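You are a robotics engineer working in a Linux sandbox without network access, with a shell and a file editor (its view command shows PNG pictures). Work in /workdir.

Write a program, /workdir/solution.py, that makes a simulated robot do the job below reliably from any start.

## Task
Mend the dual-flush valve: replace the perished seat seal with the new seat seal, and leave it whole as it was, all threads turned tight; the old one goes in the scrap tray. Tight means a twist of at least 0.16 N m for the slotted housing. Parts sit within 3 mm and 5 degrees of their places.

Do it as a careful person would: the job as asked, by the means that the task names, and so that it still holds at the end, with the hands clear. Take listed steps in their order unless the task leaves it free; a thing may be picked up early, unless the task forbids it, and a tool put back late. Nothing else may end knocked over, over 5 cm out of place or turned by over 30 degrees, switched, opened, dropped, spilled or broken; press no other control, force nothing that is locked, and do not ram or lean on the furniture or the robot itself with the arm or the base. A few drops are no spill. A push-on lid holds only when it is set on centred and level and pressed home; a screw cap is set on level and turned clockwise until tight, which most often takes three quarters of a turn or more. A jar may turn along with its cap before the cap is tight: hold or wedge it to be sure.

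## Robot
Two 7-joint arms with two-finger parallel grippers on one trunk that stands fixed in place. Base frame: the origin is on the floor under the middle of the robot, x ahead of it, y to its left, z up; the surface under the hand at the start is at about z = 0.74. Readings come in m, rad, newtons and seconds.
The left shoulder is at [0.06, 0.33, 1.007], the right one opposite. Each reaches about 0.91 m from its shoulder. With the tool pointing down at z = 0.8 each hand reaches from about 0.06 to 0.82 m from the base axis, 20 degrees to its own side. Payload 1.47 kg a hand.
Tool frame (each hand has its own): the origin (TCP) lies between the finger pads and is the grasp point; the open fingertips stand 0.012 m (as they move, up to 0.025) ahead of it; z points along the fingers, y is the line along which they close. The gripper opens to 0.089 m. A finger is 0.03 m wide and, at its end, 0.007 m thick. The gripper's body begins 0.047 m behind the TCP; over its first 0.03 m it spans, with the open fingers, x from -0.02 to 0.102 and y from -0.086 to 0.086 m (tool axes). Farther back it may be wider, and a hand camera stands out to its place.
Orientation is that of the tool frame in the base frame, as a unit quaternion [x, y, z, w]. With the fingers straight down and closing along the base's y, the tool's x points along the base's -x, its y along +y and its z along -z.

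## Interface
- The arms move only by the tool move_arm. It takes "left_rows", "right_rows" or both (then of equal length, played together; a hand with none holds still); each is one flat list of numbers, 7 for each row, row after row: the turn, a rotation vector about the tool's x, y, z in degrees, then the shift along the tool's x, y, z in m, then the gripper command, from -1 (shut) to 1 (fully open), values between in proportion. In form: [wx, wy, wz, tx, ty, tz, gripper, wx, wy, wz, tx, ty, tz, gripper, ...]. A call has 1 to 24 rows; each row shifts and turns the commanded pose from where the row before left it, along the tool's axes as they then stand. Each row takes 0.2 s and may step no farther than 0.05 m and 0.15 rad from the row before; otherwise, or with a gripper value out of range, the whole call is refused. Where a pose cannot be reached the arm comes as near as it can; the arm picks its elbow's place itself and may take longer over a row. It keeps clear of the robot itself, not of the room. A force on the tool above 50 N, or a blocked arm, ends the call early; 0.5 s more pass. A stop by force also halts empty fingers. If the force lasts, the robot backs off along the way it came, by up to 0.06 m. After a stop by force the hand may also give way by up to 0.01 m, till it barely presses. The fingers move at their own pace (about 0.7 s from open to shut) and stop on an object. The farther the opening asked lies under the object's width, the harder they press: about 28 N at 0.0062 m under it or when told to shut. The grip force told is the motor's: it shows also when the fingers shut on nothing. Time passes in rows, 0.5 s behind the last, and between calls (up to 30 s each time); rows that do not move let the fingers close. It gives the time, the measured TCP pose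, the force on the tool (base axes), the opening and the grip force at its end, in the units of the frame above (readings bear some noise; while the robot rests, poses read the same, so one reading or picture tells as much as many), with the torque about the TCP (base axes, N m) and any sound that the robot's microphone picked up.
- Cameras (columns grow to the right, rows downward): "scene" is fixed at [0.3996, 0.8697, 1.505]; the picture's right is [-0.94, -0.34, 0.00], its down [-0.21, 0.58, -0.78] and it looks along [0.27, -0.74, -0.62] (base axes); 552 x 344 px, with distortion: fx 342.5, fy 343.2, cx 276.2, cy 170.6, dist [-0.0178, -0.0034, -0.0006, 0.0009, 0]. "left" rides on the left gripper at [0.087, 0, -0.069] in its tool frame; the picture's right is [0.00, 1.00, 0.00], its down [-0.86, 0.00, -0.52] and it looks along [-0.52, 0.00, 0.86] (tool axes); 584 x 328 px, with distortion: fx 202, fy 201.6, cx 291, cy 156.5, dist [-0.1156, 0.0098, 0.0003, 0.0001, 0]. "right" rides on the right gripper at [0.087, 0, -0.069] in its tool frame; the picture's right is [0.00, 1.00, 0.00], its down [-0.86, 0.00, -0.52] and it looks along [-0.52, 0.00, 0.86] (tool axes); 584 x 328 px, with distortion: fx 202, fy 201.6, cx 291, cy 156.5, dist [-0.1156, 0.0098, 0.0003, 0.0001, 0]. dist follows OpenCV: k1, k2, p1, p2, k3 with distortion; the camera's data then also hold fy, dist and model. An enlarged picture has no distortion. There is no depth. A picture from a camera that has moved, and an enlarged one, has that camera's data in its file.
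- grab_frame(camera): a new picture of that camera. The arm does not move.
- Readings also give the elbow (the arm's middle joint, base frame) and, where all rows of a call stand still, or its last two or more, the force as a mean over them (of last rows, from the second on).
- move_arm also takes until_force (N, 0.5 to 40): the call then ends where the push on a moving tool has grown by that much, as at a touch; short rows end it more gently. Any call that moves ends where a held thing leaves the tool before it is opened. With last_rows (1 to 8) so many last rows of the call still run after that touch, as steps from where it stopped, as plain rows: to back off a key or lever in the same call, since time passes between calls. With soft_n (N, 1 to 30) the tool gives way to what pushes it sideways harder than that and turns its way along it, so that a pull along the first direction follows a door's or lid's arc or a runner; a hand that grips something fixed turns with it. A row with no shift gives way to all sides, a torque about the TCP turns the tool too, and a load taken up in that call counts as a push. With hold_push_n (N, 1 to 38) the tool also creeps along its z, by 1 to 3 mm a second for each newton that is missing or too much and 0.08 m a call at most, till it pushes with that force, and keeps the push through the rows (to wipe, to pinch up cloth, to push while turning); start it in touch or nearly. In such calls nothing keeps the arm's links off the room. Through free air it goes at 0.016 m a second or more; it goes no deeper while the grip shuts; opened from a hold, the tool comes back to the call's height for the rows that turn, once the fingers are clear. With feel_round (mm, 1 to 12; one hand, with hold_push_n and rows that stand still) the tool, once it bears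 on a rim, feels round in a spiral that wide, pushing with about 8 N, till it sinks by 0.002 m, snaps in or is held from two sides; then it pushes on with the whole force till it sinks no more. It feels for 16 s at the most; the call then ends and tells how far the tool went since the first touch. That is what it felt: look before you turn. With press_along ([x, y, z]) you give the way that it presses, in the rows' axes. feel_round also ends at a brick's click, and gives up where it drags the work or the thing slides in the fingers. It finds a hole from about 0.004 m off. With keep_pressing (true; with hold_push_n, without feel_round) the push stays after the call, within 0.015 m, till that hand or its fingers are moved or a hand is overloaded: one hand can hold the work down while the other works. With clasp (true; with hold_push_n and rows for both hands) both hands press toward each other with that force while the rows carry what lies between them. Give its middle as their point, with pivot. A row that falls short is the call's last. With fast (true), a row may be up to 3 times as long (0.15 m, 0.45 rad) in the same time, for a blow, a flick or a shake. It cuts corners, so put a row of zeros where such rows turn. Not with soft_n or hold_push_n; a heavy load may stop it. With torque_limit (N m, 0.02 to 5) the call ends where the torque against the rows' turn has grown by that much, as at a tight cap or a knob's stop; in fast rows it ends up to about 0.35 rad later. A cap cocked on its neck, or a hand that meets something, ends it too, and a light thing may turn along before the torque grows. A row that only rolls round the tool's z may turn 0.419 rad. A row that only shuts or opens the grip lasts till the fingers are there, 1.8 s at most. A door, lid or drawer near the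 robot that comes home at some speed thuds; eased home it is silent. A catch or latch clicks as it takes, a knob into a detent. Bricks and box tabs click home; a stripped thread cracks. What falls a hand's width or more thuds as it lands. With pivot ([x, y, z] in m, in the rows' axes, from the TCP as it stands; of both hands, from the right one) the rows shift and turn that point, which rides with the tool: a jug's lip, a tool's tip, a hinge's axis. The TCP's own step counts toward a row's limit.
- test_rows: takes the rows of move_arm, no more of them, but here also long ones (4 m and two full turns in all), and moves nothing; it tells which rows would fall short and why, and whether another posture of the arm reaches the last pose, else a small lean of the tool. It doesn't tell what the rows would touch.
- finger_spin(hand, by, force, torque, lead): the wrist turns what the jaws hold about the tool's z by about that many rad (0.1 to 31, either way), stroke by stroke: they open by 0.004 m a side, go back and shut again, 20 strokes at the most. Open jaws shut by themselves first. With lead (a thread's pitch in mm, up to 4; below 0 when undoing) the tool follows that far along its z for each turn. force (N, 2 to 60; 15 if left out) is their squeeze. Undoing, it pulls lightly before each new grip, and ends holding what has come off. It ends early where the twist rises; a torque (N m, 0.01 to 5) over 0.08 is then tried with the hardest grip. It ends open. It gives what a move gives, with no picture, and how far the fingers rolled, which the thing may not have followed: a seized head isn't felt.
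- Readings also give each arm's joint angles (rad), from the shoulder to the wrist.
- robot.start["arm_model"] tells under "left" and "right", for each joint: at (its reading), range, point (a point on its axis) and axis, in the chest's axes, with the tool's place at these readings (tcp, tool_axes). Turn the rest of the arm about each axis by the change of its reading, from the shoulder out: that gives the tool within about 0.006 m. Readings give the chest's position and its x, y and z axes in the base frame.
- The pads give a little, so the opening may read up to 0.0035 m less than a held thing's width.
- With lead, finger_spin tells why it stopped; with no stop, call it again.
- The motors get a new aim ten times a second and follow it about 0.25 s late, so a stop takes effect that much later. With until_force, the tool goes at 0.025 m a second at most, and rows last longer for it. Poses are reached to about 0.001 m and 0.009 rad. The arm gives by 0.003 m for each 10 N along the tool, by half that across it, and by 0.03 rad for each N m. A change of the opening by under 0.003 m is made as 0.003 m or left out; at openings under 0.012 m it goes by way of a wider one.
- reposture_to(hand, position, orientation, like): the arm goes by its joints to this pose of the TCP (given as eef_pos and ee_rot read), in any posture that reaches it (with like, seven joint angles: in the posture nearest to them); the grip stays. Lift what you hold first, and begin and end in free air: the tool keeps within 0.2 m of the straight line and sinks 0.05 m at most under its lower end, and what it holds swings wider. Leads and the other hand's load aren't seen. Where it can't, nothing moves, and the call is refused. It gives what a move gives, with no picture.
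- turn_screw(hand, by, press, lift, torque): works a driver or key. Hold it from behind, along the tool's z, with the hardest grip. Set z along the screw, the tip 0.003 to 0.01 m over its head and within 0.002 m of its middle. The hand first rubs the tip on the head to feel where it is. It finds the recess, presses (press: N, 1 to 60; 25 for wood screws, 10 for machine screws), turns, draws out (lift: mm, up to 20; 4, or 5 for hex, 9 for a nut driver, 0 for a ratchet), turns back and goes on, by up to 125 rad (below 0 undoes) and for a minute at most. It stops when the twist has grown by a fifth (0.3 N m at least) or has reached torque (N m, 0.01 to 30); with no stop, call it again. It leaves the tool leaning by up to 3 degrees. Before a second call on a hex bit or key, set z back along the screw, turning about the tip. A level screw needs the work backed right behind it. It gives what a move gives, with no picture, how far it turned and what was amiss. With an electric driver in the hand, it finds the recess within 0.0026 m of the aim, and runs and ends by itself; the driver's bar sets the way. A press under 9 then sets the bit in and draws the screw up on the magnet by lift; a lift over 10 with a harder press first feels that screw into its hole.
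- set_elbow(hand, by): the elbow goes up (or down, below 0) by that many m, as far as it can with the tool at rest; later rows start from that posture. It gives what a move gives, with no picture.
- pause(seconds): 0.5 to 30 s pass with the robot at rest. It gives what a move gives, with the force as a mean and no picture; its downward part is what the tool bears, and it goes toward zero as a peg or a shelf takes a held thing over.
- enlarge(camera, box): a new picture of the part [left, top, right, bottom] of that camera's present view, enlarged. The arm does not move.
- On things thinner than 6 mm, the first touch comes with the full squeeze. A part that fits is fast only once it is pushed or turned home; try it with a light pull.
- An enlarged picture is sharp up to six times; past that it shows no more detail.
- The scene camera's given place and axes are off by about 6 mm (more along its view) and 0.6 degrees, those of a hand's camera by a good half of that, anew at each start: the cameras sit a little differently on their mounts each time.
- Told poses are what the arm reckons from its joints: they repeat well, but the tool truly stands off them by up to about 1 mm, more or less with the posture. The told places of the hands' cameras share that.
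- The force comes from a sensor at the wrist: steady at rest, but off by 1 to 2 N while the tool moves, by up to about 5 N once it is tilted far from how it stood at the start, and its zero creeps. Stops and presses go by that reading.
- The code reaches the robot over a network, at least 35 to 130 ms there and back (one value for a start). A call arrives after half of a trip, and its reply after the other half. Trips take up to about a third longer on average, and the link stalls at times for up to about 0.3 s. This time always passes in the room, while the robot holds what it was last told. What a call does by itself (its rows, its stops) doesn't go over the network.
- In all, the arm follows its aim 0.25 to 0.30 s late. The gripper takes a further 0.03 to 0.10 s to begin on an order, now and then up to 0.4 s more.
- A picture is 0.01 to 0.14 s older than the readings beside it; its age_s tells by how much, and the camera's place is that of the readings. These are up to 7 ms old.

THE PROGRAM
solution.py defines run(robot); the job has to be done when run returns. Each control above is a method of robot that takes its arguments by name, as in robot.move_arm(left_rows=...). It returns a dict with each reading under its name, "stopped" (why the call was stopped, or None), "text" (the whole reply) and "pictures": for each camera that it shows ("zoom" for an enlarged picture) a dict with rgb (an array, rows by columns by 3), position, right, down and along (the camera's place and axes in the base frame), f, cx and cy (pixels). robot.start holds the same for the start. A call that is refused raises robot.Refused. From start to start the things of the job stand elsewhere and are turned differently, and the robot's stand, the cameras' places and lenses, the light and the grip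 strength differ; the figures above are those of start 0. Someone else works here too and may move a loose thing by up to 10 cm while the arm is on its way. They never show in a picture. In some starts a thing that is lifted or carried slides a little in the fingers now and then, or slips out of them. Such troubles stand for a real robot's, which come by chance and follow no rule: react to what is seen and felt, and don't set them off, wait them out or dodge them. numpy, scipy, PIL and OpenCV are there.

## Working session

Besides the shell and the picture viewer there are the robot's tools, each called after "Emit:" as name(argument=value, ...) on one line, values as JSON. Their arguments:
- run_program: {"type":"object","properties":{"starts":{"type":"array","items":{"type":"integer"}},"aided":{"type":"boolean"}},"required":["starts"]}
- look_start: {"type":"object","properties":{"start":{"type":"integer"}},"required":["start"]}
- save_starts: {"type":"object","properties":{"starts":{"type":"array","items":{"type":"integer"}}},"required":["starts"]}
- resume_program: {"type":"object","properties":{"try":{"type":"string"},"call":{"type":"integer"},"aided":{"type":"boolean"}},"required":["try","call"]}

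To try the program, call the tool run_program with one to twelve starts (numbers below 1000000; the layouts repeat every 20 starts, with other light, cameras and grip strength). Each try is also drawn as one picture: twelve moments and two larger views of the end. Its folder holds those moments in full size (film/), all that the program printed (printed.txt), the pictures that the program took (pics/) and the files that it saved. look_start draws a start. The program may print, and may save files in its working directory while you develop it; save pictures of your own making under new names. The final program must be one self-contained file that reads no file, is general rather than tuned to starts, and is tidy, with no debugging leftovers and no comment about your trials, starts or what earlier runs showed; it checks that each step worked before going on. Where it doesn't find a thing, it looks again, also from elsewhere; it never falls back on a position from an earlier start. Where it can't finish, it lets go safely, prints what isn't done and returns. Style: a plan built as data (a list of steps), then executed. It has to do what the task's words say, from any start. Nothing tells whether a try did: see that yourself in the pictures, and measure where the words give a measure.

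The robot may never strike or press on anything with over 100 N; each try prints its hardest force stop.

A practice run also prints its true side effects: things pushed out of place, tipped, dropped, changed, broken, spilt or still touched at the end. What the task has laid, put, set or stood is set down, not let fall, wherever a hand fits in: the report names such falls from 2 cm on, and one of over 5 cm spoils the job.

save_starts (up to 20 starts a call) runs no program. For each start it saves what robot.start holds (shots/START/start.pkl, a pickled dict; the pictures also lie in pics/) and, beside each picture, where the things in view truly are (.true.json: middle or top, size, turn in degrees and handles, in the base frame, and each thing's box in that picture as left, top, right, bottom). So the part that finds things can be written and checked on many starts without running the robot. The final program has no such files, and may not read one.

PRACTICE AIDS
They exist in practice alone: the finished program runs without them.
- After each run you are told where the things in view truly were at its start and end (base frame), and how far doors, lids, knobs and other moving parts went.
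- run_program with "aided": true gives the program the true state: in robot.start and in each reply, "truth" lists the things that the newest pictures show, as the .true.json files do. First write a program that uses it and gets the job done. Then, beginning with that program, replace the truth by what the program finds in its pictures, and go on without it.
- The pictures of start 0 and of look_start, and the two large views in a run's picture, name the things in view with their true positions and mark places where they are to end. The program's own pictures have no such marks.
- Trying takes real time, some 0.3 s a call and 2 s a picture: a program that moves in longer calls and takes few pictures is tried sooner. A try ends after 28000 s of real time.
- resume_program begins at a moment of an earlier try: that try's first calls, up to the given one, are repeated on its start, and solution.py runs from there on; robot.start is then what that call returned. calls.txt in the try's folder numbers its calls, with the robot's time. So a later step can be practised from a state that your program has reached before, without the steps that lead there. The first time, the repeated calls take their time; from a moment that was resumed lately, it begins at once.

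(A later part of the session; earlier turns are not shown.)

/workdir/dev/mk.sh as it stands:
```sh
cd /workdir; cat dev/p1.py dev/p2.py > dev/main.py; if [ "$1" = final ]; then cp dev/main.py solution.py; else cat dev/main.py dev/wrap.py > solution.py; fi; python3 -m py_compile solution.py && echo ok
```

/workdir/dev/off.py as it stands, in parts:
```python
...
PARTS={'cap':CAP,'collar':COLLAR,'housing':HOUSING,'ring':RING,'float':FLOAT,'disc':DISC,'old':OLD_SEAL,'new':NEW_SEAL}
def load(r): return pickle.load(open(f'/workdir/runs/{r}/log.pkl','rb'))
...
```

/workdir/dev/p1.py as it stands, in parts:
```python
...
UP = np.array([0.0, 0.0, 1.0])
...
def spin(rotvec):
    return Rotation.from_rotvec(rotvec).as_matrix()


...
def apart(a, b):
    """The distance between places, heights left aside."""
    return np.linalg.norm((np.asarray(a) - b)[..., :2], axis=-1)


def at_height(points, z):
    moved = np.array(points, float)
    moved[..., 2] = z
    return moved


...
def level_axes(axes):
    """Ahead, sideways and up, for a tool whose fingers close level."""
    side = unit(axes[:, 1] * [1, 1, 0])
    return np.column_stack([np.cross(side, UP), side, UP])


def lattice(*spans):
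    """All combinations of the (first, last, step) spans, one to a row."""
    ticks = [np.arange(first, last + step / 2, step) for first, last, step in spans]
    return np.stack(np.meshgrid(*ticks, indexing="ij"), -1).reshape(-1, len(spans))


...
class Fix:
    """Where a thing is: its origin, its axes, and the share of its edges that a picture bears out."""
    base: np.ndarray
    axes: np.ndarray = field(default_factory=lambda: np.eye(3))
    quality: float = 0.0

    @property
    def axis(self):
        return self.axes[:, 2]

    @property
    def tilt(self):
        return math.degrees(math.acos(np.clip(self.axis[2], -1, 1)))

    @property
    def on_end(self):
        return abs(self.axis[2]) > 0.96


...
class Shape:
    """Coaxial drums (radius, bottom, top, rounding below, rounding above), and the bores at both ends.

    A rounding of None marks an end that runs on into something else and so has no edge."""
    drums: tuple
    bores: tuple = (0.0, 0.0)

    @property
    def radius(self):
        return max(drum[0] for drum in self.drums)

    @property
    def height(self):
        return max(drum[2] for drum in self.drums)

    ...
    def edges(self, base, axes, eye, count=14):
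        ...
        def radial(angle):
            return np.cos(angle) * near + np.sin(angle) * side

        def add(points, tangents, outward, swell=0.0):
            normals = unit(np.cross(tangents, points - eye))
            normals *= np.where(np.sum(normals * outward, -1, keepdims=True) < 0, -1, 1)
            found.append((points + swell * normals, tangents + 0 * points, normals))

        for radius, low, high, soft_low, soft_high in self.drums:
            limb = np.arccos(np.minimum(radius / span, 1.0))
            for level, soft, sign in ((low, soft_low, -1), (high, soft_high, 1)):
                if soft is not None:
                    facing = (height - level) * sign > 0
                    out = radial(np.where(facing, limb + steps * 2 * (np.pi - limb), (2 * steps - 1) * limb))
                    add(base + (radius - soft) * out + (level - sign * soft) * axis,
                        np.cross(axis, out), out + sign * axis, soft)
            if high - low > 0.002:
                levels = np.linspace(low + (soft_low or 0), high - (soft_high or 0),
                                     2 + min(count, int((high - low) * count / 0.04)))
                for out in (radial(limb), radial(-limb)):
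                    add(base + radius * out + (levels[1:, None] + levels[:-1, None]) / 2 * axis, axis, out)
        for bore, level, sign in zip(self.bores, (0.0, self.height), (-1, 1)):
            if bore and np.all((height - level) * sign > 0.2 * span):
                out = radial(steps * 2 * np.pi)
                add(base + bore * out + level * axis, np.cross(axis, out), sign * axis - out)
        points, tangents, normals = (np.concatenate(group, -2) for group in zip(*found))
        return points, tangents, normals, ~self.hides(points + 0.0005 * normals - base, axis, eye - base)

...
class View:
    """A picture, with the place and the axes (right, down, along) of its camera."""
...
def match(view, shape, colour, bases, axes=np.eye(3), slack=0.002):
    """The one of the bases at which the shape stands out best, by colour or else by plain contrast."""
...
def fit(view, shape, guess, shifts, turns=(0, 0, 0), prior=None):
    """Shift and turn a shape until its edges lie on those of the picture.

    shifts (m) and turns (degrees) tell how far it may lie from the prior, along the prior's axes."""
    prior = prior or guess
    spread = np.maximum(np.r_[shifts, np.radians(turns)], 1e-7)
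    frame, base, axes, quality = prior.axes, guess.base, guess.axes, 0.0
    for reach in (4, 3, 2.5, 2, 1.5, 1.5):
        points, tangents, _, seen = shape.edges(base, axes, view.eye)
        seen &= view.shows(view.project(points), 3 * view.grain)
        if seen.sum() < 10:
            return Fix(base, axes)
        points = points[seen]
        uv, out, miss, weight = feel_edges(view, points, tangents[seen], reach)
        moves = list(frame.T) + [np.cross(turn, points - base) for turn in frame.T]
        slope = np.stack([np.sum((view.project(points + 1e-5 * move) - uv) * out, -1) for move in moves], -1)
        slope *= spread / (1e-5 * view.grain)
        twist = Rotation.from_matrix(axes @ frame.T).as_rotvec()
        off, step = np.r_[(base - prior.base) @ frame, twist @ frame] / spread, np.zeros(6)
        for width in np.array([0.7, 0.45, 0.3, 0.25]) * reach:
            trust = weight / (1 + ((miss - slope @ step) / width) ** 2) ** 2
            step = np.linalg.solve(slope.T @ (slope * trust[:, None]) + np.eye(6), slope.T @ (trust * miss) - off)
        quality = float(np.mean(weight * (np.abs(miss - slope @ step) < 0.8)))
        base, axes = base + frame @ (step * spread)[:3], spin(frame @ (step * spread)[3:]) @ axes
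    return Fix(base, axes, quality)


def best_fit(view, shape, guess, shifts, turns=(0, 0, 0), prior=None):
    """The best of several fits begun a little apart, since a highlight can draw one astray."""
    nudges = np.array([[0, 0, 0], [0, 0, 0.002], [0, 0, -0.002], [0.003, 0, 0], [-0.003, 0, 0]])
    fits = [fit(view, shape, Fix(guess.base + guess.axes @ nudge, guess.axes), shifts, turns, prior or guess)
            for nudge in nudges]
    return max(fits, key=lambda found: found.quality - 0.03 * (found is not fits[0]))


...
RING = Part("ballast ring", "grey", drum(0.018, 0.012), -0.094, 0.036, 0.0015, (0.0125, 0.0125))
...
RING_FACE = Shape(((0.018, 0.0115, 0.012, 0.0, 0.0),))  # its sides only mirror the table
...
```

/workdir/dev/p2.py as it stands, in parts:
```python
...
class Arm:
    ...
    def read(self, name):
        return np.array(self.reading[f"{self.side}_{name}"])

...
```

```bash
cd /workdir; python3 - <<'E'
s=open('dev/p1.py').read()
s=s.replace('''    """Coaxial drums (radius, bottom, top, rounding below, rounding above), and the bores at both ends.

    A rounding of None marks an end that runs on into something else and so has no edge."""
    drums: tuple
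    bores: tuple = (0.0, 0.0)
''','''    """Coaxial drums (radius, bottom, top, rounding below, rounding above).

    A rounding of None marks an end that runs on into something else and so has no edge.
    Given the radii of the bores at both ends, it shows the edges within its outline too."""
    drums: tuple
    bores: tuple = ()
''')
s=s.replace('''            for level, soft, sign in ((low, soft_low, -1), (high, soft_high, 1)):
                if soft is not None:
                    facing = (height - level) * sign > 0
                    out = radial(np.where(facing, limb + steps * 2 * (np.pi - limb), (2 * steps - 1) * limb))
                    add(base + (radius - soft) * out + (level - sign * soft) * axis,
                        np.cross(axis, out), out + sign * axis, soft)
''','''            near_arc, far_arc = (2 * steps - 1) * limb, limb + steps * 2 * (np.pi - limb)
            for level, soft, sign in ((low, soft_low, -1), (high, soft_high, 1)):
                if soft is not None:
                    facing = (height - level) * sign / span
                    out = radial(np.where(facing > 0, far_arc, near_arc))
                    add(base + (radius - soft) * out + (level - sign * soft) * axis,
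                        np.cross(axis, out), out + sign * axis, soft)
                    if self.bores and soft < 0.001 and np.all(facing > 0.2):
                        out = radial(near_arc)
                        add(base + (radius - soft / 2) * out + (level - sign * soft / 2) * axis, np.cross(axis, out), out)
''')
s=s.replace('''                out = radial(steps * 2 * np.pi)
                add(base + bore * out + level * axis, np.cross(axis, out), sign * axis - out)
''','''                out = radial(np.concatenate([steps, steps + 1]) * np.pi)
                add(base + bore * out + level * axis, np.cross(axis, out), -out)
''')
s=s.replace('''    quality: float = 0.0

    @property
    def axis''','''    quality: float = 0.0
    points: int = 0         # on those edges

    @property
    def axis''')
s=s.replace('''        base, axes = base + frame @ (step * spread)[:3], spin(frame @ (step * spread)[3:]) @ axes
    return Fix(base, axes, quality)''','''        base, axes = base + frame @ (step * spread)[:3], spin(frame @ (step * spread)[3:]) @ axes
    return Fix(base, axes, quality, len(points))''')
open('dev/p1.py','w').write(s)
E
cat > dev/v1.py <<'E'
import sys,glob; sys.path.insert(0,'/workdir/dev')
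from off import *
BY={p.name:p for p in PARTS.values()}
res={}
for r in sorted(glob.glob('/workdir/runs/029*')+glob.glob('/workdir/runs/030*')):
    L=pickle.load(open(r+'/log.pkl','rb')); table=pickle.load(open(r+'/states.pkl','rb'))[2]['job']['table']
    for e in L:
        if e['tag']!='measure' or 'ballast' not in e['step'] or RING.name not in e['truth']: continue
        t=e['truth'][RING.name]; c=np.array(t['centre']); p,R=e['pose']; eye,ax=e['mount']; v=View(e['pic'],p+R@eye,R@ax); F=level_axes(R)
        if apart(c,p)>0.04: continue
        grid=at_height(c+np.random.uniform(-.002,.002,3),table)+lattice((-.016,.016,.002),(-.016,.016,.002),(0,0,1))
        face=Shape(RING_FACE.drums); faceb=Shape(RING_FACE.drums,RING.bores); full=RING.shape; fullb=Shape(full.drums,RING.bores)
        for nm,ms,sl in (('face',face,.002),('faceb',faceb,.002),('faceb1',faceb,.001)):
            g=match(v,ms,'grey',grid,F,sl)
            res.setdefault(nm+' guess',[]).append([*F.T@(g.base+0.006*UP-c)*1e3,g.quality])
            if nm=='face': continue
            for fn,fs in (('face',face),('faceb',faceb),('full',full),('fullb',fullb)):
                f=best_fit(v,fs,g,[.006,.006,.003]); res.setdefault(nm+' '+fn,[]).append([*F.T@(f.base+0.006*UP-c)*1e3,f.quality])
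for k,a in res.items():
    a=np.array(a); print(k.ljust(14),len(a),'mean',a.mean(0).round(2),'min',a.min(0).round(2),'max',a.max(0).round(2))
E
python3 dev/v1.py
```

```text
face guess     38 mean [-0.84 -0.13  0.37  1.  ] min [-3.03 -1.86 -0.29  0.99] max [1.61 1.84 1.32 1.  ]
faceb guess    38 mean [-1.45 -0.14  0.37  0.98] min [-3.92 -1.83 -0.29  0.93] max [0.96 1.63 1.32 1.  ]
faceb face     38 mean [ 1.73 -0.09 -0.39  0.9 ] min [-0.26 -1.16 -1.58  0.69] max [5.43 1.47 0.71 0.96]
faceb faceb    38 mean [ 0.01 -0.11  0.28  0.71] min [-2.89 -1.71 -1.21  0.57] max [3.04 1.95 1.68 0.87]
faceb full     38 mean [ 0.62 -0.14  0.13  0.88] min [-2.5  -1.32 -0.53  0.76] max [1.82 1.69 0.74 0.98]
faceb fullb    38 mean [-2.45 -0.16  1.36  0.78] min [-4.17 -1.52  0.23  0.69] max [0.85 1.47 2.8  0.9 ]
faceb1 guess   38 mean [-0.98 -0.21  0.37  0.8 ] min [-2.66 -1.83 -0.29  0.7 ] max [0.96 1.37 1.32 0.91]
faceb1 face    38 mean [ 1.82 -0.09 -0.42  0.9 ] min [-0.37 -1.16 -1.58  0.69] max [5.43 1.47 0.71 0.96]
faceb1 faceb   38 mean [ 0.12 -0.14  0.23  0.71] min [-2.89 -1.71 -1.21  0.57] max [3.04 1.33 1.61 0.83]
faceb1 full    38 mean [ 0.64 -0.14  0.12  0.88] min [-2.46 -1.32 -0.52  0.76] max [1.82 1.69 0.74 0.97]
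faceb1 fullb   38 mean [-2.41 -0.16  1.34  0.78] min [-4.14 -1.52  0.23  0.69] max [0.85 1.47 2.77 0.89]
```

```bash
cd /workdir; ls; ls dev; cat dev/p1.py
```

```text
__pycache__
dev
lay.py
m.png
m1.png
m2.png
pics
runs
shots
solution.py
start0
calls.py
collect.py
e1.py
e10.py
e11.py
e2.py
e3.py
e4.py
e5.py
e6.py
e7.py
e8.py
e9.py
joints.py
lib.py
lm.py
logmont.py
main.py
mk.sh
mkr.py
mkx.py
mont.py
moved.py
off.py
p1.py
p1_v1.py
p2.py
p2_v1.py
slides.py
t1.py
t10.py
t11.py
t12.py
t2.py
t3.py
t4.py
t5.py
t6.py
t7.py
t8.py
t9.py
v1.py
vis.py
wrap.py
x1.py
x2.py
x3.py
x4.py
x5.py
x6.py
xh.py
"""Mend a dual-flush valve: strip it, swap its seat seal and build it up again.

Every loose part is a ring or a cup on the valve's upright tube. The hand carries each one leaning
forward and pinched near the fingers' lowest corner, so that the gripper's body passes the tube
and its camera sees the part side on. Parts are found by colour and then measured by laying their
outlines on the edges of the picture. Only the housing's thread is worked from above.
"""
import math
from dataclasses import dataclass, field

import cv2
import numpy as np
from scipy.ndimage import gaussian_filter1d
from scipy.spatial.transform import Rotation

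# ---------------------------------------------------------------- geometry

UP = np.array([0.0, 0.0, 1.0])
UPSIDE_DOWN = np.diag([-1.0, 1.0, -1.0])


def unit(v):
    return v / np.maximum(np.linalg.norm(v, axis=-1, keepdims=True), 1e-12)


def spin(rotvec):
    return Rotation.from_rotvec(rotvec).as_matrix()


def ramp(x, zero, one):
    return np.clip((x - zero) / (one - zero), 0.0, 1.0)


def apart(a, b):
    """The distance between places, heights left aside."""
    return np.linalg.norm((np.asarray(a) - b)[..., :2], axis=-1)


def at_height(points, z):
    moved = np.array(points, float)
    moved[..., 2] = z
    return moved


def turned(yaw):
    """A turn about the vertical (degrees), or one for each of several angles."""
    return spin(np.multiply.outer(np.radians(yaw), UP))


def tool_axes(yaw, lean):
    """The fingers point down, leaning forward by lean towards the heading yaw (degrees)."""
    return turned(yaw) @ spin([0, -math.radians(lean), 0]) @ UPSIDE_DOWN


def level_axes(axes):
    """Ahead, sideways and up, for a tool whose fingers close level."""
    side = unit(axes[:, 1] * [1, 1, 0])
    return np.column_stack([np.cross(side, UP), side, UP])


def lattice(*spans):
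    """All combinations of the (first, last, step) spans, one to a row."""
    ticks = [np.arange(first, last + step / 2, step) for first, last, step in spans]
    return np.stack(np.meshgrid(*ticks, indexing="ij"), -1).reshape(-1, len(spans))


@dataclass
class Fix:
    """Where a thing is: its origin, its axes, and the share of its edges that a picture bears out."""
    base: np.ndarray
    axes: np.ndarray = field(default_factory=lambda: np.eye(3))
    quality: float = 0.0
    points: int = 0         # on those edges

    @property
    def axis(self):
        return self.axes[:, 2]

    @property
    def tilt(self):
        return math.degrees(math.acos(np.clip(self.axis[2], -1, 1)))

    @property
    def on_end(self):
        return abs(self.axis[2]) > 0.96


@dataclass(frozen=True)
class Shape:
    """Coaxial drums (radius, bottom, top, rounding below, rounding above).

    A rounding of None marks an end that runs on into something else and so has no edge.
    Given the radii of the bores at both ends, it shows the edges within its outline too."""
    drums: tuple
    bores: tuple = ()

    @property
    def radius(self):
        return max(drum[0] for drum in self.drums)

    @property
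    def height(self):
        return max(drum[2] for drum in self.drums)

    def middle(self, fix):
        return fix.base + self.height / 2 * fix.axis

    def sole(self, axis):
        """How far its lowest point lies under its middle when its axis points this way."""
        across = math.sqrt(max(0.0, 1 - axis[2] ** 2))
        return max(drum[0] * across + (self.height / 2 - level) * axis[2] for drum in self.drums for level in drum[1:3])

    def footing(self, fix):
        """The point under its middle, at the height of its lowest point."""
        return self.middle(fix) - self.sole(fix.axis) * UP

    def resting(self, footing, axes):
        """Its base when it rests on this footing."""
        return footing + self.sole(axes[:, 2]) * UP - self.height / 2 * axes[:, 2]

    def edges(self, base, axes, eye, count=14):
        """Points on the outline seen from eye, their tangents, their outward sides, which are in sight."""
        axis, base = axes[:, 2], np.asarray(base, float)[..., None, :]
        height = np.sum((eye - base) * axis, -1, keepdims=True)
        across = eye - base - height * axis
        span = np.maximum(np.linalg.norm(across, axis=-1, keepdims=True), 1e-9)
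        near, side = across / span, np.cross(axis, across / span)
        steps = ((np.arange(count) + 0.5) / count)[:, None]
        found = []

        def radial(angle):
            return np.cos(angle) * near + np.sin(angle) * side

        def add(points, tangents, outward, swell=0.0):
            normals = unit(np.cross(tangents, points - eye))
            normals *= np.where(np.sum(normals * outward, -1, keepdims=True) < 0, -1, 1)
            found.append((points + swell * normals, tangents + 0 * points, normals))

        for radius, low, high, soft_low, soft_high in self.drums:
            limb = np.arccos(np.minimum(radius / span, 1.0))
            near_arc, far_arc = (2 * steps - 1) * limb, limb + steps * 2 * (np.pi - limb)
            for level, soft, sign in ((low, soft_low, -1), (high, soft_high, 1)):
                if soft is not None:
                    facing = (height - level) * sign / span
                    out = radial(np.where(facing > 0, far_arc, near_arc))
                    add(base + (radius - soft) * out + (level - sign * soft) * axis,
                        np.cross(axis, out), out + sign * axis, soft)
                    if self.bores and soft < 0.001 and np.all(facing > 0.2):
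                        out = radial(near_arc)
                        add(base + (radius - soft / 2) * out + (level - sign * soft / 2) * axis, np.cross(axis, out), out)
            if high - low > 0.002:
                levels = np.linspace(low + (soft_low or 0), high - (soft_high or 0),
                                     2 + min(count, int((high - low) * count / 0.04)))
                for out in (radial(limb), radial(-limb)):
                    add(base + radius * out + (levels[1:, None] + levels[:-1, None]) / 2 * axis, axis, out)
        for bore, level, sign in zip(self.bores, (0.0, self.height), (-1, 1)):
            if bore and np.all((height - level) * sign > 0.2 * span):
                out = radial(np.concatenate([steps, steps + 1]) * np.pi)
                add(base + bore * out + level * axis, np.cross(axis, out), -out)
        points, tangents, normals = (np.concatenate(group, -2) for group in zip(*found))
        return points, tangents, normals, ~self.hides(points + 0.0005 * normals - base, axis, eye - base)

    def hides(self, points, axis, eye):
        """Which of the points one of the drums hides from eye."""
        hidden = np.zeros(points.shape[:-1], bool)
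        if len(self.drums) == 1:
            return hidden
        rays = eye - points
        rise, level = rays @ axis + 1e-12, points @ axis
        flat_points, flat_rays = points - level[..., None] * axis, rays - rise[..., None] * axis
        closest = -np.sum(flat_points * flat_rays, -1) / np.sum(flat_rays ** 2, -1)
        for radius, low, high, soft_low, soft_high in self.drums:
            soft = 0.3 * max(soft_low or 0, soft_high or 0)
            ends = (np.array([low + soft, high - soft]) - level[..., None]) / rise[..., None]
            enter, leave = np.maximum(ends.min(-1), 0), ends.max(-1)
            within = flat_points + np.clip(closest, enter, leave)[..., None] * flat_rays
            hidden |= (leave > enter) & (np.linalg.norm(within, axis=-1) < radius - soft)
        return hidden


@dataclass(frozen=True)
class Squashed:
    """A rubber shape pressed to a share of its width along its y."""
    shape: Shape
    share: float

    def edges(self, base, axes, eye, count=14):
        stretch = axes @ np.diag([self.share ** -0.5, self.share, 1]) @ axes.T
        origin = np.asarray(base)[..., None, :]
        points, tangents, normals, seen = self.shape.edges(base, axes, origin + (eye - origin) @ np.linalg.inv(stretch), count)
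        return origin + (points - origin) @ stretch, unit(tangents @ stretch), unit(normals @ np.linalg.inv(stretch)), seen


class OpenFingers:
    """The straight edges of the wide open fingers as their own camera sees them, in the tool's axes."""
    # Each edge of the finger on the +y side: its two ends and its outward side, in mm.
    LINES = np.array([[[14.5, 52.6, 9.0], [14.5, 52.6, -3.5], [0, 1, 0]],
                      [[14.5, 53.4, -7.0], [14.5, 53.4, -16.0], [0, 1, 0]],
                      [[14.5, 47.2, 10.7], [14.5, 50.7, 10.7], [0, 0, 1]],
                      [[10.0, 44.75, 10.8], [-10.0, 44.75, 10.8], [0, -1, 0]],
                      [[-14.5, 44.4, 6.0], [-14.5, 44.4, -22.0], [0, -1, 0]]]) / 1000

    def edges(self, base, axes, eye, count=10):
        lines = np.concatenate([self.LINES, self.LINES * [1, -1, 1]]) @ axes.T
        first, last, outward = np.repeat(lines, count, 0).transpose(1, 0, 2)
        steps = np.tile(np.linspace(0, 1, count), len(lines))[:, None]
        points = np.asarray(base)[..., None, :] + first + steps * (last - first)
        normals = unit(np.cross(last - first, points - eye))
        normals *= np.where(np.sum(normals * outward, -1, keepdims=True) < 0, -1, 1)
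        return points, unit(last - first) + 0 * points, normals, np.ones(points.shape[:-1], bool)


# ---------------------------------------------------------------- pictures

GAMMA = 2.2
# Each colour: its hue's middle and half width (degrees), its least and most saturation.
COLOURS = {"blue": (217, 20, 0.40, 2.0), "yellow": (48, 14, 0.45, 2.0), "green": (132, 25, 0.34, 2.0),
           "red": (2, 11, 0.42, 2.0), "orange": (16, 9, 0.45, 2.0), "brown": (32, 22, 0.22, 0.66)}


def sample(image, uv):
    """The image's values at an array of pixel places."""
    flat = uv.reshape(-1, 2).astype(np.float32)
    padded = np.resize(flat, (len(flat) // 1024 + 1, 1024, 2))
    values = cv2.remap(image, padded, None, cv2.INTER_LINEAR, borderMode=cv2.BORDER_REPLICATE)
    return values.reshape(-1, *image.shape[2:])[:len(flat)].reshape(*uv.shape[:-1], *image.shape[2:])


class View:
    """A picture, with the place and the axes (right, down, along) of its camera."""

    def __init__(self, picture, eye=None, axes=None):
        self.picture, self.rgb = picture, picture["rgb"].astype(np.float32)
        self.eye = np.array(picture["position"]) if eye is None else eye
        self.axes = np.column_stack([picture[k] for k in ("right", "down", "along")]) if axes is None else axes
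        self.focal = np.array([picture["f"], picture.get("fy", picture["f"])])
        self.middle = np.array([picture["cx"], picture["cy"]])
        self.lens = picture.get("dist", np.zeros(5))
        self.size = np.array(self.rgb.shape[1::-1])
        self.grain = max(1.0, picture["f"] / 260)  # pixels to the finest step worth looking at
        self.smooth = cv2.GaussianBlur(self.rgb, (0, 0), 0.6 * self.grain)

    def project(self, points):
        local = (np.asarray(points) - self.eye) @ self.axes
        x, y = np.moveaxis(local[..., :2] / np.maximum(local[..., 2:], 1e-3), -1, 0)
        k1, k2, p1, p2, k3 = self.lens
        r2 = np.minimum(x * x + y * y, 6.0)
        k = 1 + r2 * (k1 + r2 * (k2 + r2 * k3))
        bent = [x * k + 2 * p1 * x * y + p2 * (r2 + 2 * x * x), y * k + 2 * p2 * x * y + p1 * (r2 + 2 * y * y)]
        return np.stack(bent, -1) * self.focal + self.middle

    def shows(self, uv, margin=2):
        return np.all((uv >= margin) & (uv <= self.size - 1 - margin), axis=-1)

    def tint(self, colour):
        """How well each pixel suits a colour, from 0 to 1."""
        hue, saturation, value = np.moveaxis(cv2.cvtColor(self.smooth / 255, cv2.COLOR_RGB2HSV), -1, 0)
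        if colour in ("grey", "table"):
            red, green, blue = np.moveaxis(np.log(self.smooth + 3), -1, 0)
            greenness = green - (red + blue) / 2
            bare = (greenness > 0.1) & (saturation < 0.33) & (value > 0.18)
            usual = float(np.median(greenness[bare])) if bare.mean() > 0.05 else 0.16
            likeness = (ramp(greenness, usual - 0.035, usual - 0.085) * ramp(greenness, -0.12, -0.06)
                        if colour == "grey" else ramp(np.abs(greenness - usual), 0.09, 0.06))
            return likeness * ramp(saturation, 0.38, 0.3) * ramp(value, 0.12, 0.2)
        middle, width, least, most = COLOURS[colour]
        return (ramp(np.abs((hue - middle + 180) % 360 - 180), width + 3, width - 3) * ramp(value, 0.02, 0.06)
                * ramp(saturation, least - 0.08, least + 0.08) * ramp(saturation, most + 0.05, most - 0.05))


def match(view, shape, colour, bases, axes=np.eye(3), slack=0.002):
    """The one of the bases at which the shape stands out best, by colour or else by plain contrast."""
    image = view.tint(colour) if colour else view.smooth
    if colour and len(bases) > 3000:
        radius, _, top = shape.drums[0][:3]
        spots = view.project(bases + axes @ [0, radius - 0.004, top - 0.002])
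        liking = sample(image, spots) * view.shows(spots)
        bases = bases[np.argsort(-liking)[:int(np.clip(np.sum(liking > 0.3), 1, 12000))]]
    scores = []
    for some in np.array_split(bases, len(bases) // 1500 + 1):
        points, _, normals, seen = shape.edges(some, axes, view.eye, 8)
        inner, outer = view.project(points - slack * normals), view.project(points + slack * normals)
        step = sample(image, inner) - sample(image, outer)
        step = step if colour else ramp(np.linalg.norm(step, axis=-1), 6, 45)
        counted = seen & view.shows(outer)
        scores.append(np.sum(step * counted, -1) / np.maximum(counted.sum(-1), 0.7 * seen.sum(-1)))
    scores = np.concatenate(scores)
    close = (scores > scores.max() - 0.03) & (np.linalg.norm(bases - bases[scores.argmax()], axis=1) < 4 * slack)
    return Fix(bases[close].mean(0), axes, float(scores.max()))


def feel_edges(view, points, tangents, reach):
    """For each model point: its pixel, its normal, how far along that the picture's edge lies, its weight."""
    uv = view.project(points)
    along = unit(view.project(points + 1e-4 * tangents) - uv)
    out = along[:, ::-1] * [1, -1]
    steps = np.arange(-int(2 * reach + 8), int(2 * reach + 8) + 1) * 0.5
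    grid = steps[None, :, None, None] * out[:, None, None] + np.array([[-1], [0], [1]]) * along[:, None, None]
    profile = sample(view.rgb, uv[:, None, None] + view.grain * grid).mean(2)
    # An edge is chosen as the eye would see it, but placed in linear light, where blur doesn't shift it.
    strength, sharp = (2 * np.linalg.norm(gaussian_filter1d(values, 1.4, axis=1, order=1), axis=-1)
                       for values in (profile, (profile / 255) ** GAMMA))
    peaks = (strength >= np.roll(strength, 1, 1)) & (strength > np.roll(strength, -1, 1)) & (np.abs(steps) <= reach)
    merit = peaks * np.sqrt(strength) * np.exp(-0.5 * (steps / (0.6 * reach)) ** 2)
    each, best = np.arange(len(uv)), np.clip(merit.argmax(1), 2, len(steps) - 3)
    weight = ramp(strength[each, best], 1.5, 6.0) * (merit.max(1) > 0)
    best += np.argmax([sharp[each, best + k] for k in (-1, 0, 1)], 0) - 1
    before, peak, after = (sharp[each, best + k] for k in (-1, 0, 1))
    fine = np.clip(0.5 * (before - after) / np.minimum(before - 2 * peak + after, -1e-9), -0.7, 0.7)
    return uv, out, steps[best] + 0.5 * fine, weight


def fit(view, shape, guess, shifts, turns=(0, 0, 0), prior=None):
    """Shift and turn a shape until its edges lie on those of the picture.

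    shifts (m) and turns (degrees) tell how far it may lie from the prior, along the prior's axes."""
    prior = prior or guess
    spread = np.maximum(np.r_[shifts, np.radians(turns)], 1e-7)
    frame, base, axes, quality = prior.axes, guess.base, guess.axes, 0.0
    for reach in (4, 3, 2.5, 2, 1.5, 1.5):
        points, tangents, _, seen = shape.edges(base, axes, view.eye)
        seen &= view.shows(view.project(points), 3 * view.grain)
        if seen.sum() < 10:
            return Fix(base, axes)
        points = points[seen]
        uv, out, miss, weight = feel_edges(view, points, tangents[seen], reach)
        moves = list(frame.T) + [np.cross(turn, points - base) for turn in frame.T]
        slope = np.stack([np.sum((view.project(points + 1e-5 * move) - uv) * out, -1) for move in moves], -1)
        slope *= spread / (1e-5 * view.grain)
        twist = Rotation.from_matrix(axes @ frame.T).as_rotvec()
        off, step = np.r_[(base - prior.base) @ frame, twist @ frame] / spread, np.zeros(6)
        for width in np.array([0.7, 0.45, 0.3, 0.25]) * reach:
            trust = weight / (1 + ((miss - slope @ step) / width) ** 2) ** 2
            step = np.linalg.solve(slope.T @ (slope * trust[:, None]) + np.eye(6), slope.T @ (trust * miss) - off)
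        quality = float(np.mean(weight * (np.abs(miss - slope @ step) < 0.8)))
        base, axes = base + frame @ (step * spread)[:3], spin(frame @ (step * spread)[3:]) @ axes
    return Fix(base, axes, quality, len(points))


def best_fit(view, shape, guess, shifts, turns=(0, 0, 0), prior=None):
    """The best of several fits begun a little apart, since a highlight can draw one astray."""
    nudges = np.array([[0, 0, 0], [0, 0, 0.002], [0, 0, -0.002], [0.003, 0, 0], [-0.003, 0, 0]])
    fits = [fit(view, shape, Fix(guess.base + guess.axes @ nudge, guess.axes), shifts, turns, prior or guess)
            for nudge in nudges]
    return max(fits, key=lambda found: found.quality - 0.03 * (found is not fits[0]))


# ---------------------------------------------------------------- the valve's parts

@dataclass(frozen=True)
class Part:
    name: str
    colour: str
    shape: Shape
    seat: float            # the height of its bottom on the valve, from the tube's top
    width: float           # where it is pinched
    pinch: float           # the height of the fingers' lowest corner over its bottom
    bores: tuple           # the radii of its openings below and on top
    grip: float = 0.0      # the opening asked for to hold it; the fingers shut fully on all but rubber
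    rights: float = 16     # the tilt (degrees) from which it surely falls back on its bottom

    @property
    def opening(self):
        return 2 * self.shape.radius + 0.017

    @property
    def rubber(self):
        return self.grip > 0

    @property
    def one_way(self):
        """Whether its ends differ, so that it can be upside down."""
        return len(self.shape.drums) > 1 or self.bores[0] != self.bores[1]

    def poses(self, step):
        """Its axes when it stands, when it is upside down, and on its side pointing every way."""
        sides = turned(np.arange(0, 360 if self.one_way else 180, step)) @ spin([0, math.pi / 2, 0])
        return [np.eye(3), *[UPSIDE_DOWN][:self.one_way], *sides]

    def outline(self, axes, bores=False):
        """The shape to look for when it rests like this."""
        shape = RING_FACE if self is RING and axes[2, 2] > 0.96 else self.shape
        return Shape(shape.drums, self.bores) if bores else shape


def drum(radius, height, rounding=0.0005):
    return Shape(((radius, 0.0, height, 0.0005, rounding),))


CAP = Part("top cap", "blue", drum(0.0155, 0.022, 0.003), -0.016, 0.031, 0.002, (0.0117, 0.0))
COLLAR = Part("stop collar", "yellow", drum(0.019, 0.018), -0.054, 0.038, 0.0015, (0.012, 0.012))
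HOUSING = Part("slotted housing", "grey", Shape(((0.029, 0.034, 0.12, None, 0.0055), (0.0296, 0.0, 0.018, 0.0, None))),
               -0.169, 0.058, 0.078, (0.026, 0.0125))
RING = Part("ballast ring", "grey", drum(0.018, 0.012), -0.094, 0.036, 0.0015, (0.0125, 0.0125))
FLOAT = Part("half-flush float", "green", drum(0.0225, 0.04), -0.134, 0.045, 0.008, (0.012, 0.012))
DISC = Part("lift disc", "red", Shape(((0.023, 0.0, 0.006, 0.0005, 0.0005), (0.016, 0.006, 0.016, None, 0.0005))),
            -0.150, 0.032, 0.0075, (0.012, 0.012), rights=66)
OLD_SEAL = Part("perished seat seal", "brown", drum(0.024, 0.008), -0.158, 0.048, -0.006, (0.015, 0.015), 0.027)
NEW_SEAL = Part("new seat seal", "orange", drum(0.024, 0.008), -0.158, 0.048, -0.006, (0.015, 0.015), 0.034)

TUBE = Shape(((0.011, -0.03, 0.0, None, 0.0005),))
VALVE_HEAD = Shape(((0.0155, -0.016, 0.006, 0.0005, 0.003), (0.011, -0.036, -0.016, None, None),
                    (0.019, -0.054, -0.036, 0.0005, 0.0005)))
RING_FACE = Shape(((0.018, 0.0115, 0.012, 0.0, 0.0),))  # its sides only mirror the table
TRAY = drum(0.07, 0.035, 0.003)

TABLE = 0.74
TUBE_HEIGHT = 0.239     # of its top over the table
PLATE = 0.012           # of the stand's plate
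PEDESTAL = 0.016        # of the new seal's bottom
THREAD_PITCH = 0.0025
THREAD_TURN = 735       # degrees from tight to free
STROKE = 245            # degrees that the wrist turns the housing in one grip
TIGHT = 0.27            # N m
```

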